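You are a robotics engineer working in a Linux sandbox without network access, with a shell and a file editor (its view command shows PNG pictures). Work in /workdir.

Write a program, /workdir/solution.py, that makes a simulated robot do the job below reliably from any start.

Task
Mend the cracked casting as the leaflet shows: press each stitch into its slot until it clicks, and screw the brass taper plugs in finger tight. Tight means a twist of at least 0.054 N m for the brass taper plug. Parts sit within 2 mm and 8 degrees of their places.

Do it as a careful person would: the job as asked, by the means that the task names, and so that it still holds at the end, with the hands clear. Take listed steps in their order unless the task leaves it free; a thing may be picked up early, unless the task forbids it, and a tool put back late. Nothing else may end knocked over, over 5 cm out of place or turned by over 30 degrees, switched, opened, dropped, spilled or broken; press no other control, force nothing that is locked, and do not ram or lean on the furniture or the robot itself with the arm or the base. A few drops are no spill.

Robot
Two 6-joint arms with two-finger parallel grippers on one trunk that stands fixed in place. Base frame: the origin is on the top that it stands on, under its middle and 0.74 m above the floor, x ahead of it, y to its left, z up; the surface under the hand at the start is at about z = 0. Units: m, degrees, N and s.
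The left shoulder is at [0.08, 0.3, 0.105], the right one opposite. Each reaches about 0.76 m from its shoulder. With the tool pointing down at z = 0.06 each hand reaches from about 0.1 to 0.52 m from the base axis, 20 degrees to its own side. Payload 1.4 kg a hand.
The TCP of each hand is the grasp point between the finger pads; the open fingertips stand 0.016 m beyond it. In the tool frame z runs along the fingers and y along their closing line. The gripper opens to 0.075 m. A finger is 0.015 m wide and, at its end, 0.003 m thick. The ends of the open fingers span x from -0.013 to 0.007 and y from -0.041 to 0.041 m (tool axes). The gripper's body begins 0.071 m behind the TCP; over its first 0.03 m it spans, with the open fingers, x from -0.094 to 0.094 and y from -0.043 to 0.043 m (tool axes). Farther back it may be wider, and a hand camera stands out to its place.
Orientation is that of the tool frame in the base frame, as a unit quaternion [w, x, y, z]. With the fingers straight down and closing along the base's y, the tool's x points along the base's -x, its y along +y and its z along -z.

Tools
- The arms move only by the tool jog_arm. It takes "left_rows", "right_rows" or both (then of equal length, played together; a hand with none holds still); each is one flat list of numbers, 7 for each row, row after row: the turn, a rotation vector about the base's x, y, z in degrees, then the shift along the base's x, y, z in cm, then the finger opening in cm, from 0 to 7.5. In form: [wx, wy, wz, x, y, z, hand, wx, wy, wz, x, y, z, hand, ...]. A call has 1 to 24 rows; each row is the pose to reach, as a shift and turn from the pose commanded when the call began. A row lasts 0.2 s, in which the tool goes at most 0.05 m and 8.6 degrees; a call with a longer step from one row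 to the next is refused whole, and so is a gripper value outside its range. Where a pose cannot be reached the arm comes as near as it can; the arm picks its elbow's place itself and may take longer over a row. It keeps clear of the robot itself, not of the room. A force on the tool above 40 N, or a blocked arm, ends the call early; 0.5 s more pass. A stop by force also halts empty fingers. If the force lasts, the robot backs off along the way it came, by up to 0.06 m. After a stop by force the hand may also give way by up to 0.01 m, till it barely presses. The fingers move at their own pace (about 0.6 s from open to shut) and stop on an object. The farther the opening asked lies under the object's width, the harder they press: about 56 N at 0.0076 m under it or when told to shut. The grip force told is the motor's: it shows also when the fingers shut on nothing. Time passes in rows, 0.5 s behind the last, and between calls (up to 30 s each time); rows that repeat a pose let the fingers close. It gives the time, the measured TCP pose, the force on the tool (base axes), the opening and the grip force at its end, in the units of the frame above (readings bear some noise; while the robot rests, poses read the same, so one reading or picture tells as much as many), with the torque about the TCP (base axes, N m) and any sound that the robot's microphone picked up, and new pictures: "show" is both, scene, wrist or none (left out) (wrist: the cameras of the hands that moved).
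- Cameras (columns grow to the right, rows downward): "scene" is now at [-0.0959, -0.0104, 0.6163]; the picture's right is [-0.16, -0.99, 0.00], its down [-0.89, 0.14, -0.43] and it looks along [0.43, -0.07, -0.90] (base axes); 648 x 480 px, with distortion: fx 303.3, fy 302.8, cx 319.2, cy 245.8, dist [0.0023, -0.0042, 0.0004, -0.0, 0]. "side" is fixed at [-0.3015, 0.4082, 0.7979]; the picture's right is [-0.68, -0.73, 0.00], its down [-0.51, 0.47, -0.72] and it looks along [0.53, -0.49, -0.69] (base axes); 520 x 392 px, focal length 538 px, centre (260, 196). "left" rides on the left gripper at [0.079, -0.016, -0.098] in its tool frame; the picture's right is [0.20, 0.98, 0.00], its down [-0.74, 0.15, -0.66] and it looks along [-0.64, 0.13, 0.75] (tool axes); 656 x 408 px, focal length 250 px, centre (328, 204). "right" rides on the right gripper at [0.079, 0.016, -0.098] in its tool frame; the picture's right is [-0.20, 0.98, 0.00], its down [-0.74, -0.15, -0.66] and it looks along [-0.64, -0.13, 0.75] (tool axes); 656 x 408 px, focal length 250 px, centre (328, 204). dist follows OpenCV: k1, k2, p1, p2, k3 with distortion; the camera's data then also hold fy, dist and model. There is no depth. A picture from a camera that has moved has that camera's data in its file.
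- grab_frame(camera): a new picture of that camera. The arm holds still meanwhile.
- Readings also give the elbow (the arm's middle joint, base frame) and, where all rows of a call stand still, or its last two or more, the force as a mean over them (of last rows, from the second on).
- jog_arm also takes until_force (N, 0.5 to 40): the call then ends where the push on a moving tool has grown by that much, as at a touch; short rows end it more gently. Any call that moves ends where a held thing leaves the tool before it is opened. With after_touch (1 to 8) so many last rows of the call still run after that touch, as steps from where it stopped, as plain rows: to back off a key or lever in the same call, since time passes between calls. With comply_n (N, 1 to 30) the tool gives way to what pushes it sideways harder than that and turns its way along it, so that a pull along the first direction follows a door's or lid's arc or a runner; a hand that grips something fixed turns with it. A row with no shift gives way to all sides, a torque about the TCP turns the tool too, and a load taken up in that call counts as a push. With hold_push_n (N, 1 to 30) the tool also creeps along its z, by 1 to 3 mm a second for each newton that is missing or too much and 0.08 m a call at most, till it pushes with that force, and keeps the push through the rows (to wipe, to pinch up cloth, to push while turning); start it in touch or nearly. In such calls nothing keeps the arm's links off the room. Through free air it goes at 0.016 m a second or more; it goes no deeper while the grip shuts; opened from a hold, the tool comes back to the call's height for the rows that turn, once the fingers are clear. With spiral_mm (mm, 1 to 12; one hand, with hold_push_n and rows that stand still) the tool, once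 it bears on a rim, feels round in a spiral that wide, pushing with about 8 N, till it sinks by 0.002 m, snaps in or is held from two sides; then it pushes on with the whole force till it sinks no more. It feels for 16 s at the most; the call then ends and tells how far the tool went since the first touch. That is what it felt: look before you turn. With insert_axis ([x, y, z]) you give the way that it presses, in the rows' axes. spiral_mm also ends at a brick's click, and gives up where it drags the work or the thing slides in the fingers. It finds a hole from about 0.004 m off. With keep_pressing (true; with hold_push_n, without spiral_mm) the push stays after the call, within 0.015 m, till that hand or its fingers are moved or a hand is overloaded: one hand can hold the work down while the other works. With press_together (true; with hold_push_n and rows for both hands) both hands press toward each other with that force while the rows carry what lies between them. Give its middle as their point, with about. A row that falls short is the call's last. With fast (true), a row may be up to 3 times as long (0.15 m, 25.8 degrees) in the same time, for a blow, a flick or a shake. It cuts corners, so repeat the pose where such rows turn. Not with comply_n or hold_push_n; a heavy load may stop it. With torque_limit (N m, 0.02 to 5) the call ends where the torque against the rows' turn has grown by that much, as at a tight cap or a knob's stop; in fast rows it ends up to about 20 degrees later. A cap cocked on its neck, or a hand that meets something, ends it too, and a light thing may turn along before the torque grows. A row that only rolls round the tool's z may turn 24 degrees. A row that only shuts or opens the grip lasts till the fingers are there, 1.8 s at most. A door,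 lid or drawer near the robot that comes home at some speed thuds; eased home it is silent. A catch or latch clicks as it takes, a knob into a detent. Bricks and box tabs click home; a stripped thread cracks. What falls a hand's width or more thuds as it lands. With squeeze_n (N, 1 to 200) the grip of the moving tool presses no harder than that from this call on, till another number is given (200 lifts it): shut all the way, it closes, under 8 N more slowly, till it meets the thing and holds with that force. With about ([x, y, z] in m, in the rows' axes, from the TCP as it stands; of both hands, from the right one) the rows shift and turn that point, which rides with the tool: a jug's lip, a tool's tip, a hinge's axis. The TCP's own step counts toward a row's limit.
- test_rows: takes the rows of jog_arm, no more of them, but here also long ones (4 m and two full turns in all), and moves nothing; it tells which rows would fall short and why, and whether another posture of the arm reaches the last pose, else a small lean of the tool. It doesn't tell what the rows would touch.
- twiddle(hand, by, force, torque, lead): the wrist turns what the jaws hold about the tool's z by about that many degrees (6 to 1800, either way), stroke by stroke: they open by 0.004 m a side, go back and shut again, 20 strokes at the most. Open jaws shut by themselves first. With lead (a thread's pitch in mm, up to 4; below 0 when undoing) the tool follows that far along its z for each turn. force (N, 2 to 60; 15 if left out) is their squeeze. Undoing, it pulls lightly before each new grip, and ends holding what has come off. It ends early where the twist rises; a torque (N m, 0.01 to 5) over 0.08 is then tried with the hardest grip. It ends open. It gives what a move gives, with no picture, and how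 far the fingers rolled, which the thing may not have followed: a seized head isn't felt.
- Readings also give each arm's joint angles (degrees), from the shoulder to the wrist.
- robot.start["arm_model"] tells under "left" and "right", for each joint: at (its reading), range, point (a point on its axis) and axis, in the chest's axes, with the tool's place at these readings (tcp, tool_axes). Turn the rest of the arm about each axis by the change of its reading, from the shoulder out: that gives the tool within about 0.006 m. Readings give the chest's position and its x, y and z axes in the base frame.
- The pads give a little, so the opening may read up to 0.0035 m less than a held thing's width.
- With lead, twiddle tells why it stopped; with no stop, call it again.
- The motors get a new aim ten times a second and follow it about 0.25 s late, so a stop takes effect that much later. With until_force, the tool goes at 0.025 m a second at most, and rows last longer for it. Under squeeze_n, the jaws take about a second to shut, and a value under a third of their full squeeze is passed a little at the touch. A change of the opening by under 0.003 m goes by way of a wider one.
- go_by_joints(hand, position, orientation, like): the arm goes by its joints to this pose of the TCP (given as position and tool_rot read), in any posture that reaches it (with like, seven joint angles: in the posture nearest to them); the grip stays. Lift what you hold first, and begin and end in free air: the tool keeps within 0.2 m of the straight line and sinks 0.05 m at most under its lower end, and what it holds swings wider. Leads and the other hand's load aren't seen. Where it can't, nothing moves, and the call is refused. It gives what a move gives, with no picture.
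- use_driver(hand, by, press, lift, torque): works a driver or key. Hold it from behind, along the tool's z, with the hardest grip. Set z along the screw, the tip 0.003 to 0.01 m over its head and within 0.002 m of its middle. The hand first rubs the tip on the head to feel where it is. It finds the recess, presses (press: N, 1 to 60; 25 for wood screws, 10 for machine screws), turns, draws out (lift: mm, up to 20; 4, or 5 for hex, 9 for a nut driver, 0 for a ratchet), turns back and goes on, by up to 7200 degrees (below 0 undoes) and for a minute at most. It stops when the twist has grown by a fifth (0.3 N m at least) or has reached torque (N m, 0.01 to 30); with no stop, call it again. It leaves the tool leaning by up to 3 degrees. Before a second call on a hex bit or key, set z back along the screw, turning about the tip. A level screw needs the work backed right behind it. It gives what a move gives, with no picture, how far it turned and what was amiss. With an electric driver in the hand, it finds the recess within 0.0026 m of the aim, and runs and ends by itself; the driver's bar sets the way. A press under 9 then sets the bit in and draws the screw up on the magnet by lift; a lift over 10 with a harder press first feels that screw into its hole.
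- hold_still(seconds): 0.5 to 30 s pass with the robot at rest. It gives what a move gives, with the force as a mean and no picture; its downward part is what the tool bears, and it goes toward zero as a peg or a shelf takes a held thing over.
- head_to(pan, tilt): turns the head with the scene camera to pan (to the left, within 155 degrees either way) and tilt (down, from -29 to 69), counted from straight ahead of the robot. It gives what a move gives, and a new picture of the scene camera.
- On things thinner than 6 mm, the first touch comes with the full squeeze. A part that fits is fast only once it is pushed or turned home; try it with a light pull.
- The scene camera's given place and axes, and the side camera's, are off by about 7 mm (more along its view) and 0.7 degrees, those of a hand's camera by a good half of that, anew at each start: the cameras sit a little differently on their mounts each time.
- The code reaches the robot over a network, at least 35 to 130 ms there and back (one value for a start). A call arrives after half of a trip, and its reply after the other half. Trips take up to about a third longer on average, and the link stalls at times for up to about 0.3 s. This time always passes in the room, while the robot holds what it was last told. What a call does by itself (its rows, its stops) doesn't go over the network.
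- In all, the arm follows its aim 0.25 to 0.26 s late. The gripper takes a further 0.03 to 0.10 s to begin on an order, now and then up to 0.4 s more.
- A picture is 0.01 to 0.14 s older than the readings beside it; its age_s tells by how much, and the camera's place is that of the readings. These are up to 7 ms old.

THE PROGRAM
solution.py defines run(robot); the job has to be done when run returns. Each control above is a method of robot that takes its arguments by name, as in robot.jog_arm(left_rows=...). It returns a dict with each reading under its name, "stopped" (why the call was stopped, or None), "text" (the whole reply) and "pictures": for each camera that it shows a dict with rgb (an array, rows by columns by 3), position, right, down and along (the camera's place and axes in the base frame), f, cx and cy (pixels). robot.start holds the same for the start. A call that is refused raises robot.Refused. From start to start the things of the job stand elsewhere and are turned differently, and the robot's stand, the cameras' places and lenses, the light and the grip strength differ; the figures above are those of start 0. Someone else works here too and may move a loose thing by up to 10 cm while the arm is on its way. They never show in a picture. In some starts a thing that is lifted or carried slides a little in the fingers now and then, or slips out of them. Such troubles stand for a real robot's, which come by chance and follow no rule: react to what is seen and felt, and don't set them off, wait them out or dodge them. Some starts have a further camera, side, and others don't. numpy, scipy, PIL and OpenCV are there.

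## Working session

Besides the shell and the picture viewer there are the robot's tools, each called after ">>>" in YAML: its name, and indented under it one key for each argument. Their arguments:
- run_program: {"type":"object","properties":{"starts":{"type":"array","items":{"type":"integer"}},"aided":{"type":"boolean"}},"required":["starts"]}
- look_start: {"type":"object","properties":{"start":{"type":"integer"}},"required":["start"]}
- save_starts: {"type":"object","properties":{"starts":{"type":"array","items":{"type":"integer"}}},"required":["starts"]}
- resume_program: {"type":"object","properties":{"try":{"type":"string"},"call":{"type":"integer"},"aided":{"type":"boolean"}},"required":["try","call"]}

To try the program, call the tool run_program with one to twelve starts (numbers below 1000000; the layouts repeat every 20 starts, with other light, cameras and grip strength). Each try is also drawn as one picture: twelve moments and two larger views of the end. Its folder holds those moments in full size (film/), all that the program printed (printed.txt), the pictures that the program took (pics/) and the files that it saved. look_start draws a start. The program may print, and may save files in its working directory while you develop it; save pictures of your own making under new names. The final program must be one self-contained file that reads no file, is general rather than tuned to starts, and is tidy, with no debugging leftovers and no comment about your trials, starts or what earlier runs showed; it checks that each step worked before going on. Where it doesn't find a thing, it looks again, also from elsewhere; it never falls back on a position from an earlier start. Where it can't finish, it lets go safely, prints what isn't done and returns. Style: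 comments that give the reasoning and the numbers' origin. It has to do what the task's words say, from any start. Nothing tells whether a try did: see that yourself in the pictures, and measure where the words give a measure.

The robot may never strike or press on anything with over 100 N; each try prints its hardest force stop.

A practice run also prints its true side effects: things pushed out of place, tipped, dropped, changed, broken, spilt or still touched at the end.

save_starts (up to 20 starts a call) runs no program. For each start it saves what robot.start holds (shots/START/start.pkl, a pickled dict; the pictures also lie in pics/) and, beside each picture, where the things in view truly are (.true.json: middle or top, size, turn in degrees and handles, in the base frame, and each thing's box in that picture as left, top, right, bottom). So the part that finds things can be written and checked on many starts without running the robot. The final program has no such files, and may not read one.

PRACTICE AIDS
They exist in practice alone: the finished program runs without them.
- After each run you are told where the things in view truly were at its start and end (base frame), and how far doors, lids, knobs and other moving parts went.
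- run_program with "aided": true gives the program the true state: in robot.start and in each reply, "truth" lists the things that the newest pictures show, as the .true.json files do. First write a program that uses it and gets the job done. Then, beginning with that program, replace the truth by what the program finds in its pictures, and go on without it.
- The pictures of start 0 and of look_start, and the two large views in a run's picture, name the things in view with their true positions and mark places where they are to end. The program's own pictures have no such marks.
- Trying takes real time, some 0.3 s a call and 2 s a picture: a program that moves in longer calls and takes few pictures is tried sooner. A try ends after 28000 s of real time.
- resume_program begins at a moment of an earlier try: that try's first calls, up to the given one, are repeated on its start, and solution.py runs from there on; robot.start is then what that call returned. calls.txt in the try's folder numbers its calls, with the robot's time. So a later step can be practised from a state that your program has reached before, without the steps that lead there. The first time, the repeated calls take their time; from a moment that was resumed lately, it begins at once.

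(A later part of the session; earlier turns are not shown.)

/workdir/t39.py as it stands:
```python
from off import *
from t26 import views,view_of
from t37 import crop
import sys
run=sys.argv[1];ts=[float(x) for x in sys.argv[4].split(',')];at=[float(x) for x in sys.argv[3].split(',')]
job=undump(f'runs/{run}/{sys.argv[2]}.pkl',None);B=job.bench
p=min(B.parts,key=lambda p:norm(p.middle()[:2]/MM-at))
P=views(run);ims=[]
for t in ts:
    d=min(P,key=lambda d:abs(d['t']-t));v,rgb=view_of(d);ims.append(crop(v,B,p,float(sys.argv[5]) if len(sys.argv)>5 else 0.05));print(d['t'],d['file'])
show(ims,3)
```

```bash
cd /workdir && awk '$1>=1095 && $1<=1345' runs/035_start52/notes.txt | grep -vE "moved px|survey" | sed -E 's/stopped in row ([0-9]+) \(([a-z]+) hand\): the force on the tool changed.*got/touch \1/; s/ +/ /g' | cut -c1-170 | head -90; python3 t39.py 035_start52 fill8 210,-50 1145,1221 0.08
```

```text
 1096 reply stopped in row 18 (right hand): the torque grew by the amount asked; the commanded pose is now the measured one None
 1096 stroke 12 108.8 13.7 [-0.15, -0.01, 0.05]
 1100 casting right 238 242 [ 0.4 0. 0.1 -0.1 -0. 0.1]
 1100 foot 0.91 13.0 13.2 36 42 | me [ 334.6 -144.3 31.2] true [ 331. -137. 31.] y46 t0
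 1104 settled [-1.5 -0.2 0.3 -0.2 0.2 0. ] 0.3
 1106 reply stopped in row 4 (right hand): the torque grew by the amount asked; the commanded pose is now the measured one None
 1106 stroke 13 8.2 13.2 [-0.04, -0.06, 0.0]
 1110 casting right 237 240 [ 0. 0.5 -0. -0.2 0. -0.1]
 1110 foot 0.91 13.0 13.3 36 42 | me [ 334.6 -144.3 31.3] true [ 331. -137. 31.] y46 t0
 1112 RSS 185 20:08:51 17.7
 1112 DUMP fill8.pkl call 655
 1112 MOVE 8 plug left set down 8.0 [249.9 9.6 18.3 -26.3 -43. -59. ] [ 198.2 -50. 36.1 64.5 -0. -168. ]
 1126 casting left 0 60 [0. 0. 0. 0. 0. 0.]
 1126 refind plug ['0.91', '0.83'] [ 2.3 -1.2 0.1 -0.1 -0. 0.1] | me [260.5 -7.7 6.6] true [256. 1. 6.] y17 t90
 1128 settled [-1.1 1.4 1.8 -0.1 0.1 0.2] 0.3
 1131 reply touch 12 None
 1132 reply touch 3 None
 1134 settled [-1.5 0.3 1. -0.1 -0. 0.1] 0.3
 1135 gripped 12.2 | me [260.5 -7.7 6.5] true [256. 1. 6.] y-64 t90
 1145 casting left 139 141 [ 1.5 2.5 1.7 0.3 0.1 -0.1]
 1145 in fingers 0.89 15 21
 1145 watch [ 19.2 0.6 -36.8 35.3 -35.6 -84.9] False | me [212. -48.8 39.9] true [208. -41. 44.] y-180 t1
 1148 settled [ 0.2 -0.5 0.7 -0.5 -0.2 0. ] 0.3
 1151 TROUBLE the table was not where it should be
 1162 casting left 38 115 [0. 0. 0. 0. 0. 0.]
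 1162 in fingers 0.85 17 21
 1162 watch [ 19.2 0.6 -36.8 35.3 -35.6 -84.9] False | me [211.3 -45.6 34.2] true [207. -35. 35.] y-102 t86
 1165 settled [-0.8 -0.5 0.4 -0.1 -0.4 0. ] 0.3
 1168 reply touch 13 None
 1170 reply touch 5 None
 1170 put down [ 1.7 -3.7 -1.8 -0.4 -1.3 0.5] | me [211.8 -53.9 6.5] true [208. -43. 6.] y-118 t88
 1179 casting left 57 62 [-0.3 -0.4 0.3 0.4 -0.2 0.4]
 1183 casting left 204 204 [-1. 0.1 -0.5 -0.1 -0.4 -0.1]
 1187 casting left 69 90 [ 0.9 -0.2 0. 0.3 -0.2 -0.2]
 1191 casting left 83 84 [ 0.1 0.9 -0. -0.1 -0.1 -0.2]
 1191 MOVE 8 plug left set down 8.0 [210.8 -31.8 18.3 -37.1 -37.7 -83.3] [ 198.2 -50. 36.1 64.5 -0. -168. ]
 1201 casting left 26 141 [0. 0. 0. 0. 0. 0.]
 1201 refind plug ['0.87', '0.79'] [-1.1 0.6 -1.7 0. -0.4 0.1] | me [210.1 -49.3 4.8] true [208. -43. 6.] y-10 t90
 1203 settled [-0.4 0.5 0.8 -0. 0.1 -0.1] 0.3
 1206 reply touch 12 None
 1208 reply touch 3 None
 1210 settled [-1.1 -0.9 0.2 -0.4 0.2 -0.5] 0.3
 1211 gripped 12.2 | me [210.1 -49.3 6.5] true [210. -43. 6.] y-124 t90
 1221 casting left 136 136 [-0.9 -0.2 0.1 0. -0.2 0.2]
 1221 in fingers 0.89 19 21
 1221 watch [ 20.9 1.1 -40.8 35. -35.7 -85.1] False | me [210.5 -50.3 39.3] true [206. -41. 46.] y-180 t0
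 1223 settled [ 0.6 -0.7 0. -0.3 -0.3 0. ] 0.3
 1226 TROUBLE the table was not where it should be
 1237 casting left 33 113 [0. 0. 0. 0. 0. 0.]
 1237 in fingers 0.85 18 21
 1237 watch [ 20.9 1.1 -40.8 35. -35.7 -85.1] False | me [208.9 -46.8 36.8] true [205. -34. 39.] y-98 t87
 1240 settled [ 0.6 -1.1 -0.7 -0.1 -0.1 0. ] 0.3
 1244 reply touch 14 None
 1245 reply touch 4 None
 1245 put down [ 2.6 -8.7 -3.2 -0.3 -2.4 1.1] | me [212.6 -59.3 6.5] true [208. -46. 6.] y-156 t90
 1256 casting left 44 50 [-0. 0. 0.4 0.2 -0.1 0.2]
 1259 casting left 125 150 [ 0.4 0.5 0.1 0.1 -0.2 -0.2]
 1262 casting left 252 252 [ 0.6 -0.2 0.1 0. -0.1 -0.1]
 1269 casting left 79 81 [ 0. -0.5 -0.1 0.3 -0.1 -0.2]
 1269 MOVE 8 plug left set down 8.0 [211.3 -35.2 18.3 -37.5 -37.5 -84.3] [ 198.2 -50. 36.1 64.5 -0. -168. ]
 1275 casting left 37 135 [0. 0. 0. 0. 0. 0.]
 1275 refind plug ['0.04', '0.00'] [-9. 15.9 -0. 0. 0. 0. ] | me [202.3 -37.5 6.5] true [164. 32. 6.] y-12 t90
 1275 TROUBLE the plug part is not where it was
 1284 casting left 21 21 [0. 0. 0. 0. 0. 0.]
 1287 casting left 216 224 [-1.2 -0.4 0.2 0.3 -0. 0.1]
 1290 casting left 0 0 [0. 0. 0. 0. 0. 0.]
 1294 casting left 141 160 [0.1 0.5 0.3 0.2 0. 0.1]
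 1294 MOVE 8 plug left set down 8.0 [167. 42.5 18.3 -37.7 -37.4 -84.7] [ 198.2 -10. 36.1 64.5 -0. -168. ]
 1301 casting left 15 126 [0. 0. 0. 0. 0. 0.]
 1301 refind plug ['0.88', '0.80'] [-1.3 1.1 -0.9 -0.2 -0.6 0.1] | me [165.7 25.4 5.7] true [164. 32. 6.] y-12 t90
 1303 settled [-0.2 -0.1 0.2 0.1 0. -0.1] 0.3
 1306 reply touch 13 None
 1308 reply touch 3 None
 1310 settled [-0.4 0.3 0.2 0. -0. 0.1] 0.3
 1311 gripped 12.2 | me [165.7 25.4 6.5] true [165. 32. 6.] y-29 t90
 1320 casting left 138 139 [ 0.8 0.3 0. 0.3 0.1 -0. ]
 1320 in fingers 0.87 16 21
 1320 watch [ 17.9 0.7 -38.2 34.5 -34.9 -85.2] False | me [210.5 -9.5 39.7] true [206. -1. 44.] y-179 t0
 1323 settled [-0. -0.6 1. -0.3 -0.2 -0. ] 0.3
 1327 reply touch 14 None
 1328 reply touch 4 None
 1328 put down [ 2.4 -0.3 -5. -0. 1.5 0.1] | me [213. -10.3 18. ] true [208. -2. 18.] y180 t4
 1331 MOVE 8 plug right insert 8.0 [213. -10.8 42.8 -0. -0. 89.9] [ 345.3 -186.3 66.8 0. 0. 16.1]
1145.2 runs/035_start52/pics/734_left.png
1220.6 runs/035_start52/pics/780_left.png
```

```bash
cd /workdir; ls; wc -l src/*; cat build.py; cat src/a_base.py src/b_arm.py
```

```text
build.py
cal.pkl
cal2.pkl
cast.py
dev.py
e1.py
e10.py
e11.py
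e12.py
e13.py
e14.py
e15.py
e2.py
e3.py
e4.py
e5.py
e6.py
e7.py
e8.py
e9.py
ed.py
fingers.pkl
kin.py
lib.py
mont.py
nt.sh
off.py
p1.py
p2.py
p3.py
pics
runs
shots
solution.py
src
src_old1
src_old2
src_old3
src_old4
st.py
start0
t1.py
t10.py
t11.py
t12.py
t13.py
t14.py
t15.py
t16.py
t17.py
t18.py
t19.py
t2.py
t20.py
t21.py
t22.py
t23.py
t24.py
t25.py
t26.py
t27.py
t28.py
t29.py
t3.py
t30.py
t31.py
t32.py
t33.py
t34.py
t35.py
t36.py
t37.py
t38.py
t39.py
t4.py
t40.py
t41.py
t42.py
t43.py
t44.py
t45.py
t46.py
t47.py
t48.py
t49.py
t5.py
t50.py
t51.py
t52.py
t53.py
t54.py
t6.py
t7.py
t8.py
t9.py
tr.py
v
x_common.py
x_dev.py
   112 src/a_base.py
   125 src/b_arm.py
   284 src/c_vision.py
    59 src/d_things.py
    74 src/e_gripper.py
   204 src/f_hand.py
    90 src/g_bench.py
   114 src/h_scene.py
   180 src/i_find.py
   294 src/j_plan.py
   192 src/k_cell.py
   423 src/l_job.py
  2151 total
import sys,glob
def build(extra=(),out='solution.py',final=False):
    s=''.join(open(f).read().rstrip('\n')+'\n\n\n' for f in sorted(glob.glob('/workdir/src/*.py')))
    if final: s=''.join(l for l in s.splitlines(True) if not l.rstrip().endswith('# DEV'))
    s+=''.join(open(f).read() for f in extra)
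    open('/workdir/'+out,'w').write(s.rstrip('\n')+'\n')
if __name__=='__main__':
    build((),'lib.py');open('/workdir/lib.py','a').write('\ndef note(*a): pass\n')
    build(sys.argv[1:],final=len(sys.argv)==1)
import copy
import re
from collections import namedtuple
from contextlib import suppress
from itertools import islice, product
from math import cos, sin

import cv2
import numpy as np
from scipy.spatial.transform import Rotation

MM, DEG = 0.001, np.pi / 180
X_AXIS, Y_AXIS, Z_AXIS = np.eye(3)
norm, inv = np.linalg.norm, np.linalg.inv


# ---------------------------------------------------------------- rigid poses

def rot(vector):
    return cv2.Rodrigues(np.asarray(vector, float))[0]


def rot_x(angle):
    c, s = cos(angle), sin(angle)
    return np.array([[1, 0, 0], [0, c, -s], [0, s, c]])


def rot_y(angle):
    c, s = cos(angle), sin(angle)
    return np.array([[c, 0, s], [0, 1, 0], [-s, 0, c]])


def rot_z(angle):
    c, s = cos(angle), sin(angle)
    return np.array([[c, -s, 0], [s, c, 0], [0, 0, 1]])


def rotvec(matrix):
    return Rotation.from_matrix(matrix).as_rotvec()


def pose(position=(0, 0, 0), rotation=np.eye(3)):
    matrix = np.eye(4)
    matrix[:3, :3], matrix[:3, 3] = rotation, position
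    return matrix


def carry(frame, points):
    """Points given in a frame, as the frame's parent sees them."""
    return np.asarray(points) @ frame[:3, :3].T + frame[:3, 3]


def shifted(frame, shift):
    return pose(frame[:3, 3] + shift, frame[:3, :3])


def raised(frame, height):
    return shifted(frame, Z_AXIS * height)


def about(point, rotation):
    """A turn that leaves a point where it is."""
    return pose(point - rotation @ point, rotation)


def nudged(frame, step):
    """Shifted along the parent's axes and turned about its own."""
    return pose(frame[:3, 3] + step[:3], frame[:3, :3] @ rot(step[3:6]))


def difference(target, frame):
    """The shift and the turn, both in the parent's axes, from frame to target."""
    return target[:3, 3] - frame[:3, 3], rotvec(target[:3, :3] @ frame[:3, :3].T)


def offset(frame, origin):
    """The step by which origin is nudged to frame."""
    return np.r_[frame[:3, 3] - origin[:3, 3], rotvec(origin[:3, :3].T @ frame[:3, :3])]


def between(start, end, share):
    return nudged(start, offset(end, start) * share)


def slopes(function, size, step=1e-5):
    """A function's value at zero, and its derivatives there as columns."""
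    value = function(np.zeros(size))
    return value, np.array([function(d) - value for d in np.eye(size) * step]).T / step


def heading(direction):
    return np.arctan2(direction[1], direction[0])


def angle_between(a, b):
    return np.arccos(np.clip(a @ b / norm(a) / norm(b), -1, 1))


def spread(shift_mm, turn_deg):
    """Six standard deviations of a pose; each half is one number or three."""
    return np.r_[np.ones(3) * shift_mm * MM, np.ones(3) * turn_deg * DEG]


def grid(*axes):
    return np.stack(np.meshgrid(*axes, indexing="ij"), -1).reshape(-1, len(axes)).astype(float)


def circle(radius, height, corners=16, start=0.0):
    angle = start + np.arange(corners) * 2 * np.pi / corners
    return np.c_[radius * np.cos(angle), radius * np.sin(angle), np.full(corners, height)]


# ---------------------------------------------------------------- the arm's geometry

# Lengths and joint ranges are those of robot.start["arm_model"]; the left arm mirrors the right.
UPPER_ARM, FOREARM, WRIST_LINK = 0.264, np.array([0.245, 0, 0.06]), 0.0739
WRIST_CENTRE = np.array([-0.044, 0, -0.1664])  # in the tool frame
LOWEST = np.array([-148, -88, 18, -88, 2, -118]) * DEG  # the elbow is kept from straightening (at 14)
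HIGHEST = np.array([173, 118, 175, 88, 178, 118]) * DEG
DOWN = np.diag([-1.0, 1, -1])


def arm_base(side):
    return np.array([0.06, 0.3 * side, 0.105])


def pointing_down(yaw, pitch=0.0, roll=0.0):
    """A tool rotation; with a positive pitch the fingers point away from the camera's side."""
    return rot_z(yaw) @ rot_y(-pitch) @ rot_x(roll) @ DOWN


def links(joints, side):
    """The tool's pose for six joint angles, and a point on each joint and its axis."""
    turn = rot_z(-side * joints[0])
    shoulder = arm_base(side) + 0.02 * turn[:, 0]
    upper = turn @ rot_y(joints[1])
    elbow = shoulder + UPPER_ARM * upper[:, 2]
    lower = upper @ rot_y(joints[2] - np.pi / 2)
    pitch_joint = elbow + lower @ FOREARM
    link = lower @ rot_y(joints[3] - np.pi / 2)
    wrist = pitch_joint - WRIST_LINK * link[:, 2]
    swung = link @ rot_x(side * (joints[4] - np.pi / 2))
    tool = swung @ rot_z(side * joints[5]) @ DOWN
    places = np.array([arm_base(side), shoulder, elbow, pitch_joint, wrist, wrist])
    axes = np.array([-side * Z_AXIS, turn[:, 1], turn[:, 1], turn[:, 1], side * link[:, 0], side * swung[:, 2]])
    return pose(wrist - tool @ WRIST_CENTRE, tool), places, axes


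def solve_joints(tool, side):
    """The joint angles for a tool pose with the elbow up, or None if it is too far away."""
    wrist = carry(tool, WRIST_CENTRE) - arm_base(side)
    turn = heading(wrist)
    local = rot_z(-turn) @ tool[:3, :3] @ DOWN
    pitch = np.arctan2(local[0, 2], local[2, 2])
    out, up = np.hypot(*wrist[:2]) - 0.02 + WRIST_LINK * sin(pitch), wrist[2] + WRIST_LINK * cos(pitch)
    forearm = np.hypot(FOREARM[0], FOREARM[2])
    bend = (out ** 2 + up ** 2 - UPPER_ARM ** 2 - forearm ** 2) / (2 * UPPER_ARM * forearm)
    if abs(bend) > 1:
        return None
    shoulder = np.arctan2(out, up) - np.arctan2(forearm * np.sqrt(1 - bend ** 2), UPPER_ARM + forearm * bend)
    elbow = np.arccos(bend) + np.arctan2(FOREARM[2], FOREARM[0])
    return np.array([-side * turn, shoulder, elbow, pitch - shoulder - elbow + np.pi,
                     np.pi / 2 - side * np.arcsin(np.clip(local[1, 2], -1, 1)),
                     side * np.arctan2(local[1, 0], local[1, 1])])


def room_to_limits(joints, margin=0.0):
    return -1.0 if joints is None else min((joints - LOWEST - margin).min(), (HIGHEST - joints - margin).min())


def weight_torques(joints, side):
    """What each joint bears of the arm's own weight (N m), from rough masses of the links."""
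    tool, places, axes = links(joints, side)
    masses = np.array([0, 1.47, 0.98, 0.47, 0.4, 0.7])
    middles = np.r_[(places[:4] + places[1:5]) / 2, [places[4], carry(tool, [-0.035, 0, -0.09])]]
    outer_mass = np.cumsum(masses[::-1])[::-1]
    lever = np.cumsum((masses[:, None] * middles)[::-1], 0)[::-1] - outer_mass[:, None] * places
    return -9.81 * (lever[:, 1] * axes[:, 0] - lever[:, 0] * axes[:, 1])


class ArmModel:
    """Where a tool truly is, given the motors' readings; learnt from pictures of the casting.

    The errors are: the base's shift and turn, the joints' offsets, their sag per N m, a shift of
    the hand on its flange, and a remainder (play in the gears) that is forgotten as the arm moves.
    """

    PRIOR = np.r_[spread(12, (0.4, 0.4, 0.8)), np.array([0.5, 1, 1.5, 2.5, 1.5, 2.5]) * DEG,
                  np.array([0.01, 0.1, 0.2, 0.8, 1, 1]) * DEG, np.full(3, 1.5 * MM), spread(0.9, 0.35)]

    def __init__(self, side):
        self.side, self.errors, self.doubt = side, np.zeros(len(self.PRIOR)), np.diag(self.PRIOR ** 2)
        self.joints = None

    def true_joints(self, joints, errors):
        return joints + errors[6:12] + errors[12:18] * weight_torques(joints, self.side)

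    def tool(self, joints, errors=None):
        errors = self.errors if errors is None else errors
        flange = links(self.true_joints(joints, errors), self.side)[0]
        return nudged(np.eye(4), errors) @ flange @ nudged(pose(errors[18:21]), errors[21:])

    def readings_for(self, tool):
        """The joint readings at which the tool is truly at this pose, or None."""
        errors = self.errors
        flange = inv(nudged(np.eye(4), errors)) @ tool @ inv(nudged(pose(errors[18:21]), errors[21:]))
        true = solve_joints(flange, self.side)
        if true is None:
            return None
        rough = 2 * true - self.true_joints(true, errors)
        return rough + true - self.true_joints(rough, errors)

    def moved_to(self, joints):
        if self.joints is not None:
            kept = np.ones(len(self.PRIOR))
            kept[21:] = 0.95 * np.exp(-norm(joints - self.joints) / (60 * DEG))
            self.errors = self.errors * kept
            self.doubt = self.doubt * np.outer(kept, kept) + np.diag((1 - kept ** 2) * self.PRIOR ** 2)
        self.joints = joints

    def learn(self, seen, truth, weight):
        """A Kalman step: a thing whose true pose is known was seen at this pose in the tool frame."""
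        errors = self.errors
        for _ in range(2):
            miss, slope = slopes(lambda d: offset(self.tool(self.joints, errors + d) @ seen, truth), len(errors))
            doubt = inv(inv(self.doubt) + slope.T @ weight @ slope)
            errors = self.errors - doubt @ slope.T @ weight @ (miss + slope @ (self.errors - errors))
        self.errors, self.doubt = errors, (doubt + doubt.T) / 2

    def uncertainty(self):
        """Standard deviations of the tool's place (m) and turn (rad)."""
        tool = self.tool(self.joints)
        slope = slopes(lambda d: offset(self.tool(self.joints, self.errors + d), tool), len(self.errors))[1]
        variance = np.diag(slope @ self.doubt @ slope.T)
        return np.sqrt(variance[:3].max()), np.sqrt(variance[3:].max())
```

```bash
cd /workdir; cat src/j_plan.py src/k_cell.py
```

```text
# ---------------------------------------------------------------- choosing grasps and moves

PAD = np.array([-0.5 * MM, 0, FINGERTIP - 5 * MM])  # the spot of the pads that is laid on a part
TIP_CORNERS = grid([FINGER[0, 1], FINGER_FRONT], [0], [FINGERTIP])
ENTERED = 5.5 * MM  # a stitch is let go this deep in its slot, while the fingertips still clear the casting
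PITCHES = np.array([0, 15, -15, 30, -30, -35, 40, 48, -45]) * DEG

# The tool's pose and the closing axis are in the part's frame; `low` grasps reach down to the table.
Grasp = namedtuple("Grasp", "tool closing width pitch low cost")
Move = namedtuple("Move", "part hand grasp ease target way")

# The hand's yaws at both ends of a clockwise stroke, and the one at which its camera looks across
# the crack, so that it sees a plug against bare casting.
Stroke = namedtuple("Stroke", "first last facing")

# How far each finger stays off the part and off everything else, how deep its wedge may brush what
# stands beside the part, and how far the elbow stays from straight, where its friction makes the
# hand jerky: first with room to spare, then barely, and at last for a part that lies in a cranny.
# Close to its own base a hand must also roll away from it; closing then tips the part square.
Ease = namedtuple("Ease", "slack margin brush bend roll", defaults=[0.0])
ROOMY, TIGHT = Ease(8 * MM, 5 * MM, 0, 15 * DEG), Ease(4.5 * MM, 1.5 * MM, 0, 7 * DEG)
SNUG, WEDGED = Ease(3 * MM, 1 * MM, 2 * MM, 7 * DEG), Ease(2 * MM, 0, 4 * MM, 4 * DEG)
LAST_RESORTS = [SNUG, *(TIGHT._replace(slack=ROOMY.slack, roll=roll * DEG) for roll in (25, -25)), WEDGED]
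SHUT, DRAGS = Ease(0, 1.5 * MM, 0, 7 * DEG), np.array([15, 30, 45, 65, 90]) * MM


def up_axis(frame):
    """Which of a part's own axes points most nearly up."""
    axis = np.argmax(np.abs(frame[2, :3]))
    return np.eye(3)[axis] * np.sign(frame[2, axis])


def holds(kind, frame):
    """Where a part can be pinched: closing axis, width, spot, least height of the fingertips, cost."""
    if kind == "plug" and upright(frame):
        return [(rot_z(turn * DEG)[:, 1], HEAD_FLATS, Z_AXIS * 31 * MM, 20 * MM, 0) for turn in (0, 60, 120)]
    if kind == "plug" and not lies_flat(frame):
        return [(Y_AXIS, HEAD_FLATS, Z_AXIS * 27 * MM, 1.5 * MM, 0)]
    if kind == "plug":
        across = np.cross(up_axis(frame), Z_AXIS)
        return [(across, 14 * MM, Z_AXIS * 27 * MM, 1.5 * MM, 0)] + [
            (Z_AXIS, PLUG_LENGTH, Z_AXIS * PLUG_LENGTH / 2 + across * aside * MM, 1.5 * MM, 2 + abs(aside) / 3)
            for aside in (0, 4, -4)]
    # Over a neck the pads bear on two lobes, so that the stitch lines up with them.
    lobes = lobe_centres(kind, 13.5 * MM)
    floor = 8.3 * MM if upright(frame) else 1.5 * MM
    return ([(Y_AXIS, 2 * STITCH_RADIUS, neck, floor, abs(neck[0]) / (10 * MM)) for neck in (lobes[1:] + lobes[:-1]) / 2]
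            + [(X_AXIS, np.ptp(lobes[:, 0]) + 2 * STITCH_RADIUS, Z_AXIS * 12 * MM, 1.5 * MM, 3 + LOBES[kind] ** 2 / 8),
               (Z_AXIS, STITCH_HEIGHT, Z_AXIS * STITCH_HEIGHT / 2, 1.5 * MM, 2)])


def grasps(kind, frame):
    """All grasps of a resting part with the fingers closing level, the plainest first."""
    up, found = up_axis(frame), []
    bottom = (corners(part_box(kind, np.eye(4))) @ up).min() + (kind == "plug" and lies_flat(frame)) * 0.5 * MM
    for (axis, width, spot, floor, cost), sign, pitch in product(holds(kind, frame), (1, -1), PITCHES):
        if abs(axis @ up) < 0.5:
            rotation = np.array([np.cross(up, sign * axis), sign * axis, -up]).T @ rot_y(-pitch)
            tool = pose(spot - rotation @ PAD, rotation)
            height = (carry(tool, TIP_CORNERS) @ up).min() - bottom
            tool = shifted(tool, up * max(0, floor - height))
            found.append(Grasp(tool, axis, width, pitch, max(height, floor) < 3 * MM, cost + abs(pitch) / (10 * DEG)))
    return sorted(found, key=lambda grasp: grasp.cost)


def pick_pose(frame, grasp, ease):
    return frame @ grasp.tool @ about(PAD, rot_x(ease.roll))


def lowest_tip(rotation):
    """From the TCP to the middle of what the shut fingers of a tool so turned touch first."""
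    tips = TIP_CORNERS @ rotation.T
    return tips[tips[:, 2] < tips[:, 2].min() + 1 * MM].mean(0)


def place_frame(bench, index, foot):
    """The frame of a part in its place, with its foot at this height."""
    return bench.casting @ pose(PLACES[index][1] + Z_AXIS * (foot - CASTING_TOP))


def beside(bench, kind, frame):
    """A pose on the bare top of the casting: between a slot and the next hole, or next to a hole."""
    return shifted(frame, bench.casting[:3, :3] @ (X_AXIS * 14 * MM if kind == "plug" else -Y_AXIS * 10.5 * MM))


def nearest_first(hands, point):
    return sorted(hands, key=lambda hand: norm(point - arm_base(hand.side)))


def plug_grasp(hole, yaw):
    """The tool's pose when it holds the head of a plug that stands at `hole`."""
    rotation = pointing_down(yaw)
    return pose(hole[:3, 3] + Z_AXIS * 31 * MM - rotation @ PAD, rotation)


class Planner:
    """Finds the next move that brings a part towards its place: there at once, or to a better spot first."""

    def __init__(self, bench, hands, part, index):
        self.bench, self.part, self.kind, self.index = bench, part, part.kind, index
        self.hands = nearest_first(hands, part.middle())
        self.boxes, self.known = bench.boxes(without=part), {}
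        self.spots = self.free_spots(part)

    def remember(self, key, compute):
            self.known[key] = compute()

    def free_spots(self, part):
        """Bare spots of the table, roomy ones and those on the way to the casting first."""
        spots = self.bench.bare + Z_AXIS * 5 * MM
        room = distances(spots, self.boxes)
        way = norm(spots - self.bench.casting[:3, 3], axis=1) + norm(spots - part.middle(), axis=1)
        order = np.argsort(0.12 * way - np.minimum(room, 60 * MM))
        return self.bench.bare[[k for k in order if room[k] > 25 * MM]]

    def fits(self, hand, tool, opening, margin, brush=0.0, bend=ROOMY.bend):
        """Whether the hand can come straight down to a pose without touching anything."""
        path = [hand.model.readings_for(raised(tool, z)) for z in (0, HOVER / 2, HOVER)]
        return (all(room_to_limits(joints, 3 * DEG) > 0 and joints[2] > LOWEST[2] + bend for joints in path)
                and all(self.bench.room(hand, joints, opening, self.boxes, brush) > margin for joints in path)
                and hand.may_stand(tool))

    def can_pick(self, hand, frame, grasp, ease):
        """Whether a grasp that has not failed before fits, and the camera sees the part on the way there."""
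        tool = pick_pose(frame, grasp, ease)
        if any(name == hand.name and (np.abs(offset(tool, failed)) < spread(6, 10)).all() for name, failed in self.bench.failed):
            return False
        return (self.fits(hand, tool, opening_for(grasp, ease), ease.margin, ease.brush, ease.bend)
                and unblocked(points_on(shapes_of(self.bench, self.kind, frame)[-1], frame),
                              carry(raised(tool, HOVER), hand.mount[:3, 3]), self.boxes).mean() > 0.5)

    def stroke(self, hand):
        """The longest free stroke about the plug's hole, or None."""
        holes = [place_frame(self.bench, self.index, foot) for foot in (SEATED_FOOT, CASTING_TOP)]
        out = heading(holes[0][:3, 3] - arm_base(hand.side))
        free = {turn: all(self.fits(hand, plug_grasp(hole, out + turn * DEG), 22 * MM, 4 * MM) for hole in holes)
                for turn in range(-105, 106, 15)}
        for length, middle in product((180, 120, 60), (0, 15, -15, 30, -30, 45, -45, 60, -60, 75, -75)):
            if all(free.get(turn) for turn in range(middle - length // 2, middle + length // 2 + 1, 15)):
                first, last = out + (middle + length / 2) * DEG, out + (middle - length / 2) * DEG
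                across = heading(self.bench.casting[:3, 0]) + heading(hand.mount[:3, 3])
                return Stroke(first, last, np.clip(across, last, first))
        return None

    def target(self, hand, grasp):
        """Where a part so held stands on its place in the casting, if the hand can bring it there."""
        frame = place_frame(self.bench, self.index, CASTING_TOP)
        if self.kind == "plug":
            stroke = self.remember(hand.name, lambda: self.stroke(hand))
            if stroke and grasp.cost == 0:
                return pose(frame[:3, 3], pointing_down(stroke.facing) @ grasp.tool[:3, :3].T)
        elif grasp.closing[1] and grasp.pitch > -20 * DEG:  # leaning back farther, the fingers hide a short stitch
            options = [frame @ pose(rotation=rot_z(turn)) for turn in (0, np.pi)]
            options = [frame for frame in options if self.fits(hand, raised(frame, -ENTERED) @ grasp.tool, 19 * MM, 2 * MM)
                       and self.fits(hand, beside(self.bench, self.kind, frame) @ grasp.tool, 12 * MM, 2 * MM)]
            return max(options, key=lambda frame: room_to_limits(hand.readings_for(frame @ grasp.tool)), default=None)
        return None

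    def direct(self, frame, ease):
        """Only the arm that is nearer to the place is steady enough there."""
        hand = nearest_first(self.hands, place_frame(self.bench, self.index, 0)[:3, 3])[0]
        if frame[2, 2] > cos(6 * DEG):
            for grasp in grasps(self.kind, frame):
                target = self.remember(grasp.tool.tobytes(), lambda: self.target(hand, grasp))
                if target is not None and self.can_pick(hand, frame, grasp, ease):
                    return Move(self.part, hand, grasp, ease, target, "insert")
        return None

    def settings(self, up, grasp, to_upright):
        """The turns about the closing axis after which a held part can be set down, with the lean it then has.

        A stitch rights itself from a lean of up to 30 degrees, a plug from hardly any.
        """
        side = np.cross(up, grasp.closing)
        for new_up, lean in product((up, side, -side), (0,) if self.kind == "plug" else (0, 10, -10)):
            halfway = up[2] < -0.9 and (self.kind == "plug" or abs(new_up[1]) > 0.9) or self.kind == "short"
            if new_up[2] > 0.9 or not to_upright and new_up[2] > -0.9 and (new_up is up or halfway):
                rest = np.array([np.cross(grasp.closing, new_up), grasp.closing, new_up])
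                leaning = on_table(self.kind, rot_y(lean * DEG) @ rest)
                fingers, body = (carry(leaning @ grasp.tool, points)[:, 2].min() for points in hand_points(0))
                if fingers > 1.2 * MM and body > 4 * MM:
                    yield on_table(self.kind, rest), leaning

    def set_down(self, hand, grasp, settings, good):
        """The first spot and yaw at which the hand can set the part down so that it rests in a good pose."""
        reach = norm(self.spots[:, :2] - arm_base(hand.side)[:2], axis=1)
        spots, opening = self.spots[(reach > 0.17) & (reach < 0.4)], opening_for(grasp, ROOMY)
        for (rest, leaning), spot, yaw in product(settings, spread_out(spots, 12), range(0, 360, 30)):
            frame = pose(spot, rot_z(yaw * DEG))
            room = distances(corners(part_box(self.kind, frame @ rest)), self.boxes).min()
            if room > 15 * MM and self.fits(hand, frame @ leaning @ grasp.tool, opening, 6 * MM) and good(frame @ rest):
                return frame @ leaning
        return None

    def relay(self, frame, ease, depth):
        """A move to the table after which `depth` more are enough; with 0, any move."""
        def good(rest):
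            key = depth, (rest.round(4) + 0.0).tobytes()
            return depth == 0 or self.remember(
                key, lambda: self.direct(rest, ROOMY) if depth == 1 else self.relay(rest, ROOMY, 1))

        tried = 0
        for grasp, hand in product(grasps(self.kind, frame), self.hands):
            settings = list(self.settings(up_axis(frame), grasp, depth == 1))
            if settings and tried < 12 and self.can_pick(hand, frame, grasp, ease):
                target, tried = self.set_down(hand, grasp, settings, good), tried + 1
                if target is not None:
                    return Move(self.part, hand, grasp, ease, target, "set down")
        return None

    def pressing_poses(self):
        """The ways to set the shut fingertips on the part's top, a little towards its free side."""
        frame, box = self.part.frame, corners(self.part.box())
        top = np.r_[(carry(frame, Z_AXIS * 24 * MM) if self.kind == "plug" else box.mean(0))[:2], box[:, 2].max()]
        top = max(circle(2 * MM, 0) + top, key=lambda spot: distances(spot[None], self.boxes)[0])
        for pitch, roll, hand, yaw in product(PITCHES[:-2], (0, 15, -15), self.hands, range(0, 360, 15)):
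            rotation = pointing_down(yaw * DEG, pitch, roll * DEG)
            grasp = Grasp(inv(frame) @ pose(top - lowest_tip(rotation), rotation), None, 0, pitch, False, 0)
            if self.can_pick(hand, frame, grasp, SHUT):
                yield hand, grasp

    def drag(self):
        """A part that lies too close to something to be grasped is drawn to where it can be."""
        frame, box, poses = self.part.frame, corners(self.part.box()), list(islice(self.pressing_poses(), 20))
        for length in DRAGS if poses else ():
            shifts = sorted(circle(length, 0, 24), key=lambda shift: -distances(box + shift, self.boxes).min())
            for shift in shifts:
                gaps, end = [distances(box + shift * k / 4, self.boxes).min() for k in range(5)], shifted(frame, shift)
                if min(gaps) > min(gaps[0] - 0.5 * MM, 5 * MM) and self.relay(end, TIGHT, 0):
                    for hand, grasp in poses:
                        if all(self.can_pick(hand, between(frame, end, share), grasp, SHUT) for share in (0.5, 1)):
                            return Move(self.part, hand, grasp, SHUT, end, "drag")
        return None


def next_move(bench, hands, index):
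    """The easiest move towards filling a place, with any part of its kind."""
    planners = [Planner(bench, hands, part, index) for part in bench.loose(PLACES[index][0])]
    ways = [*product(range(3), (ROOMY, TIGHT)), *((depth, ease) for ease in LAST_RESORTS for depth in range(3))]
    for (depth, ease), planner in product(ways, planners):
        move = planner.relay(planner.part.frame, ease, depth) if depth else planner.direct(planner.part.frame, ease)
        if move:
            return move
    return None


def move_aside(bench, hands, parts):
    """A move that takes one of these parts to a free spot of the table."""
    moves = (Planner(bench, hands, part, None).relay(part.frame, ease, 0)
             for ease, part in product((ROOMY, TIGHT, *LAST_RESORTS), parts))
    return next(filter(None, moves), None)


def spot_for(bench, hand):
    """Where a hand can get rid of the part that it holds."""
    part, grasp = hand.held.part, hand.held.move.grasp
    planner = Planner(bench, [hand], part, None)
    target = planner.set_down(hand, grasp, planner.settings(up_axis(part.frame), grasp, False), lambda rest: True)
    if target is None:
        raise Trouble("no free spot is within reach")
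    return target


def drag_free(bench, hands, parts):
    return next(filter(None, (Planner(bench, hands, part, None).drag() for part in parts)), None)


def opening_for(grasp, ease):
    return min(grasp.width + 2 * ease.slack, WIDE_OPEN)


def on_table(kind, rotation):
    """A part so turned, with its middle over the origin and its lowest corner on the table."""
    box = corners(part_box(kind, pose(rotation=rotation)))
    return pose(-np.r_[box.mean(0)[:2], box[:, 2].min()], rotation)


def at_rest(kind, frame):
    """The pose in which a part comes to rest on the table when it is let go with a slight lean."""
    level = rot(np.cross(frame[:3, :3] @ up_axis(frame), Z_AXIS)) @ frame[:3, :3]
    return shifted(on_table(kind, level), part_box(kind, frame).frame[:3, 3] * [1, 1, 0])


def spread_out(spots, count):
    """The first few spots that are at least 40 mm apart."""
    kept = []
    for spot in spots:
        if len(kept) < count and all(norm(spot - other) > 40 * MM for other in kept):
            kept.append(spot)
    return kept


# ---------------------------------------------------------------- getting about and looking around

CRUISE = 62 * MM  # above a plug that stands on a block or on the casting

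# A held part's pose in the tool frame; it is `sure` once the part has been seen standing on the casting.
Held = namedtuple("Held", "part move frame sure")


class Cell:
    """Both arms and what they know of the bench. One arm works while the other is parked."""

    def __init__(self, robot):
        self.robot, self.bench = robot, Bench()
        self.hands, self.working = [Hand(robot, "right"), Hand(robot, "left")], None
        self.searches = 0

    def load(self, hand, joints):
        """Points on what the hand carries."""
        if hand.held is None:
            return np.zeros((0, 3))
        return corners(part_box(hand.held.part.kind, hand.model.tool(joints) @ hand.held.frame))

    def lowest(self, hand, joints):
        points = carry(hand.model.tool(joints), np.concatenate(hand_points(hand.gap)))
        return np.r_[points, self.load(hand, joints)][:, 2].min()

    def lifted(self, hand, joints, height):
        """Leaning the upper arm back lifts the hand, and never leaves the arm's reach."""
        while self.lowest(hand, joints) < height and joints[1] > -70 * DEG:
            joints = joints - np.eye(6)[1] * 1.5 * DEG
        return joints

    def route(self, hand, goal):
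        """Up, across and down, at the least height that clears all; if need be by way of a roomy posture."""
        start = solve_joints(hand.aim, hand.side)
        tall = self.bench.tall + [part.box() for part in self.bench.loose() if part.middle()[2] > 22 * MM
                                  and not (hand.held and hand.held.part is part)]

        def room(joints):
            return self.bench.room(hand, joints, hand.gap, tall)

        margin = min(12 * MM, room(start) - 2 * MM, room(goal) - 2 * MM)
        roomy = np.r_[(start[0] + goal[0]) / 2, PARKED[1:]]
        for middle, height in product(([], [roomy]), CRUISE + np.array([0, 20, 45, 75, 110]) * MM):
            corners_ = [self.lifted(hand, joints, height) for joints in [start, *middle, goal]]
            across = [step for a, b in zip(corners_, corners_[1:]) for step in in_steps(a, b, 3 * DEG)]
            path = in_steps(start, corners_[0], 3 * DEG) + across + in_steps(corners_[-1], goal, 3 * DEG)
            if (all(self.lowest(hand, joints) > CRUISE - 4 * MM for joints in across)
                    and all(room(joints) > margin for joints in path) and hand.may_pass(path)):
                return corners_ + [goal]
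        raise Trouble("no free way")

    def park(self):
        if self.working:
            self.working.anchor()
            self.working.follow(self.route(self.working, PARKED))
            self.working = None

    def travel(self, hand, tool):
        if self.working is not hand:
            self.park()
            self.working = hand
        hand.anchor()
        hand.follow(self.route(hand, hand.readings_for(tool)))

    def find_big_things(self):
        """Get the arms out of the way, and find the casting and the tall things with the head's camera."""
        for hand in self.hands:
            hand.anchor()
            hand.follow([hand.joints - np.eye(6)[1] * 10 * DEG, PARKED])
        casting = leaflet = None
        for pan, tilt in ((-15, 58), (0, 52), (-30, 52), (15, 62)):
            view = self.head_view(pan, tilt)
            casting = find_casting(view)
            leaflet = casting is not None and find_leaflet(view, casting)
            if leaflet:
                break
        if not leaflet:
            raise Trouble("the casting and its leaflet were not found")
        self.bench = Bench(casting, leaflet + find_tester(self.head_view(20, 58)))

    def head_view(self, pan, tilt):
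        picture = self.robot.head_to(pan=pan, tilt=tilt)["pictures"]["scene"]
        return View(picture, camera_pose(picture))

    def sight_casting(self, hand, view):
        """Correct the arm's model, and with it the view's camera, by where the casting appears."""
        bench, tool = self.bench, hand.where()
        placed = bench.placed()
        bodies = [corners(part.box()) for part in bench.parts if part.kind == "plug"
                  and not (hand.held and hand.held.part is part)]
        clear = hand.past_finger(view, hand.side).behind(bodies + [self.load(hand, hand.joints)])
        shift, turn = hand.model.uncertainty()
        if not placed and (shift > 4 * MM or turn > 1.2 * DEG):
            fit = search_mouths(clear, bench.casting, 60, range(-20, 21, 10), spread(30, 5))
        else:
            empty = [place for k, place in enumerate(PLACES) if k not in [part.place for part in placed]]
            shapes = [mouths(empty)] if empty else []
            shapes += [part_shape(part.kind, PLACES[part.place][1] - Z_AXIS * SLOT_DEPTH)
                       for part in placed if part.kind != "plug"]
            fit = fit_pose([(clear, shape) for shape in shapes], bench.casting, spread(10, 3), (8, 5, 3, 2, 2))
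        seen = fit.matched > max(40, 0.5 * fit.in_sight)
        if seen:
            hand.model.learn(inv(tool) @ fit.frame, bench.casting, fit.weight)
            view.camera = hand.where() @ hand.mount
        note("casting", hand.name, fit.matched, fit.in_sight, offset(hand.where(), tool) / spread(1, 1))  # DEV
        return seen

    def vantage(self, hand, tool):
        """Whether a pose is good for looking from: well within reach, and far from everything."""
        if not hand.reaches(tool, 6 * DEG):
            return False
        joints = hand.readings_for(tool)
        room = self.bench.room(hand, joints, hand.gap, self.bench.tall)
        return room > 15 * MM + hand.model.uncertainty()[0] and hand.may_stand(tool)

    def facing_casting(self, hand, turn, pitch, roll, aside):
        """A pose with the wrist so turned that shows most of the casting; a hand leans towards a far one."""
        centre, base = self.bench.casting[:3, 3] * [1, 1, 0], arm_base(hand.side) * [1, 1, 0]
        out, rims = heading(centre - base), carry(self.bench.casting, mouths(PLACES).points)
        across = rot_z(out)[:, 1]
        for lean, share in product(np.arange(0, 46, 15) * DEG, np.arange(0, 0.7, 0.05)):
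            tool = pose(centre + (base - centre) * share + across * aside + Z_AXIS * 0.105,
                        rot(-across * lean) @ pointing_down(out + turn * DEG, pitch * DEG, roll * DEG))
            if shown_by(hand, tool, rims, 0.36).mean() > 0.6 and self.vantage(hand, tool):
                return tool
        return None

    def calibrate(self, hand):
        """Learn an arm's errors by looking at the casting with the wrist turned in many ways."""
        sightings, camera_known = 0, False
        for way in ((0, 0, 0, 0), (40, -10, 8, 0.06), (90, 10, 0, 0.07), (-45, 0, -8, -0.05),
                    (-100, 15, 0, -0.04), (-20, 15, 6, 0.05), (20, -15, -6, -0.05)):
            tool = self.facing_casting(hand, *way)
            if tool is not None:
                self.travel(hand, tool)
                camera_known = camera_known or hand.find_own_camera()
                hand.grip(10 * MM)
                sightings += camera_known and self.sight_casting(hand, hand.look())
        return sightings >= 2

    def lookouts(self, spots):
        """Poses to look from, other ones in each search, and which spots each shows from which of six directions."""
        options, skew = [], self.searches * 13 % 35
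        self.searches += 1
        for hand, azimuth, radius, turn in product(self.hands, range(-75, 91, 15), (0.22, 0.3, 0.38), range(-105, 106, 35)):
            out = -hand.side * azimuth * DEG
            place = arm_base(hand.side) + rot_z(out)[:, 0] * radius
            tool = pose([*place[:2], 0.1], pointing_down(out + (turn + skew) * DEG, -10 * DEG))
            if 0.15 < place[0] and place[1] < 0.3 and hand.reaches(tool, 6 * DEG):
                direction = np.round(heading((carry(tool, hand.mount[:3, 3]) - spots).T) / (60 * DEG)) % 6
                options.append((hand, tool, shown_by(hand, tool, spots, 0.34)[:, None] & (direction[:, None] == np.arange(6))))
        return options

    def look_around(self, focus):
        """Yield views of the bench, each time the one that shows most of what has been seen least.

        The surroundings of the points in `focus`, each with its radius, count far more; the list may change.
        """
        spots = grid(np.arange(0.06, 0.56, 0.03), np.arange(-0.75, 0.42, 0.03), [0])
        likely = (np.abs(spots[:, 0] - 0.29) < 0.2) & (np.abs(spots[:, 1] + 0.18) < 0.5)
        wanted = np.ones((len(spots), 6)) * (0.05 + likely)[:, None]
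        options = self.lookouts(spots)

        def worth(option):
            hand, tool, shown = option
            way = np.abs(hand.readings_for(tool) - hand.joints).max() if hand is self.working else 600 * DEG
            return (wanted * shown).sum(1) @ stress / (1 + way / (400 * DEG))

        while options:
            stress = sum((np.exp(-(norm((spots - point)[:, :2], axis=1) / radius) ** 2) * 3 / radius ** 2
                          for point, radius in focus), np.ones(len(spots)))
            hand, tool, shown = options.pop(int(np.argmax([worth(option) for option in options])))
            if self.vantage(hand, tool):
                self.travel(hand, tool)
                view = hand.look()
                self.sight_casting(hand, view)
                wanted[shown.any(1)] *= 0.45
                wanted[shown] *= 0.2
                yield hand.past_finger(view, hand.side).behind([corners(box) for box in self.bench.tall])


def shown_by(hand, tool, points, farthest):
    """Which points are well within a hand's picture (656 x 408 px, focal length 250 px) and not hidden.

    The nearly shut fingers hide a wedge behind their front face, and their rail all that is wider.
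    """
    local, points, eye = carry(inv(tool @ hand.mount), points), carry(inv(tool), points), hand.mount[:3, 3]
    front = eye + (points - eye) * (eye[0] - FINGER_FRONT) / np.maximum(eye[0] - points[:, :1], 1e-6)
    back = FINGERTIP - front[:, 2]
    hidden = (back > -3 * MM) & (np.abs(front[:, 1]) < np.where(back > 75 * MM, 68 * MM, 12 * MM + 0.3 * back))
    return (np.abs(local[:, :2]) < local[:, 2:] * [1.15, 0.72]).all(1) & (norm(local, axis=1) < farthest) & ~hidden
```

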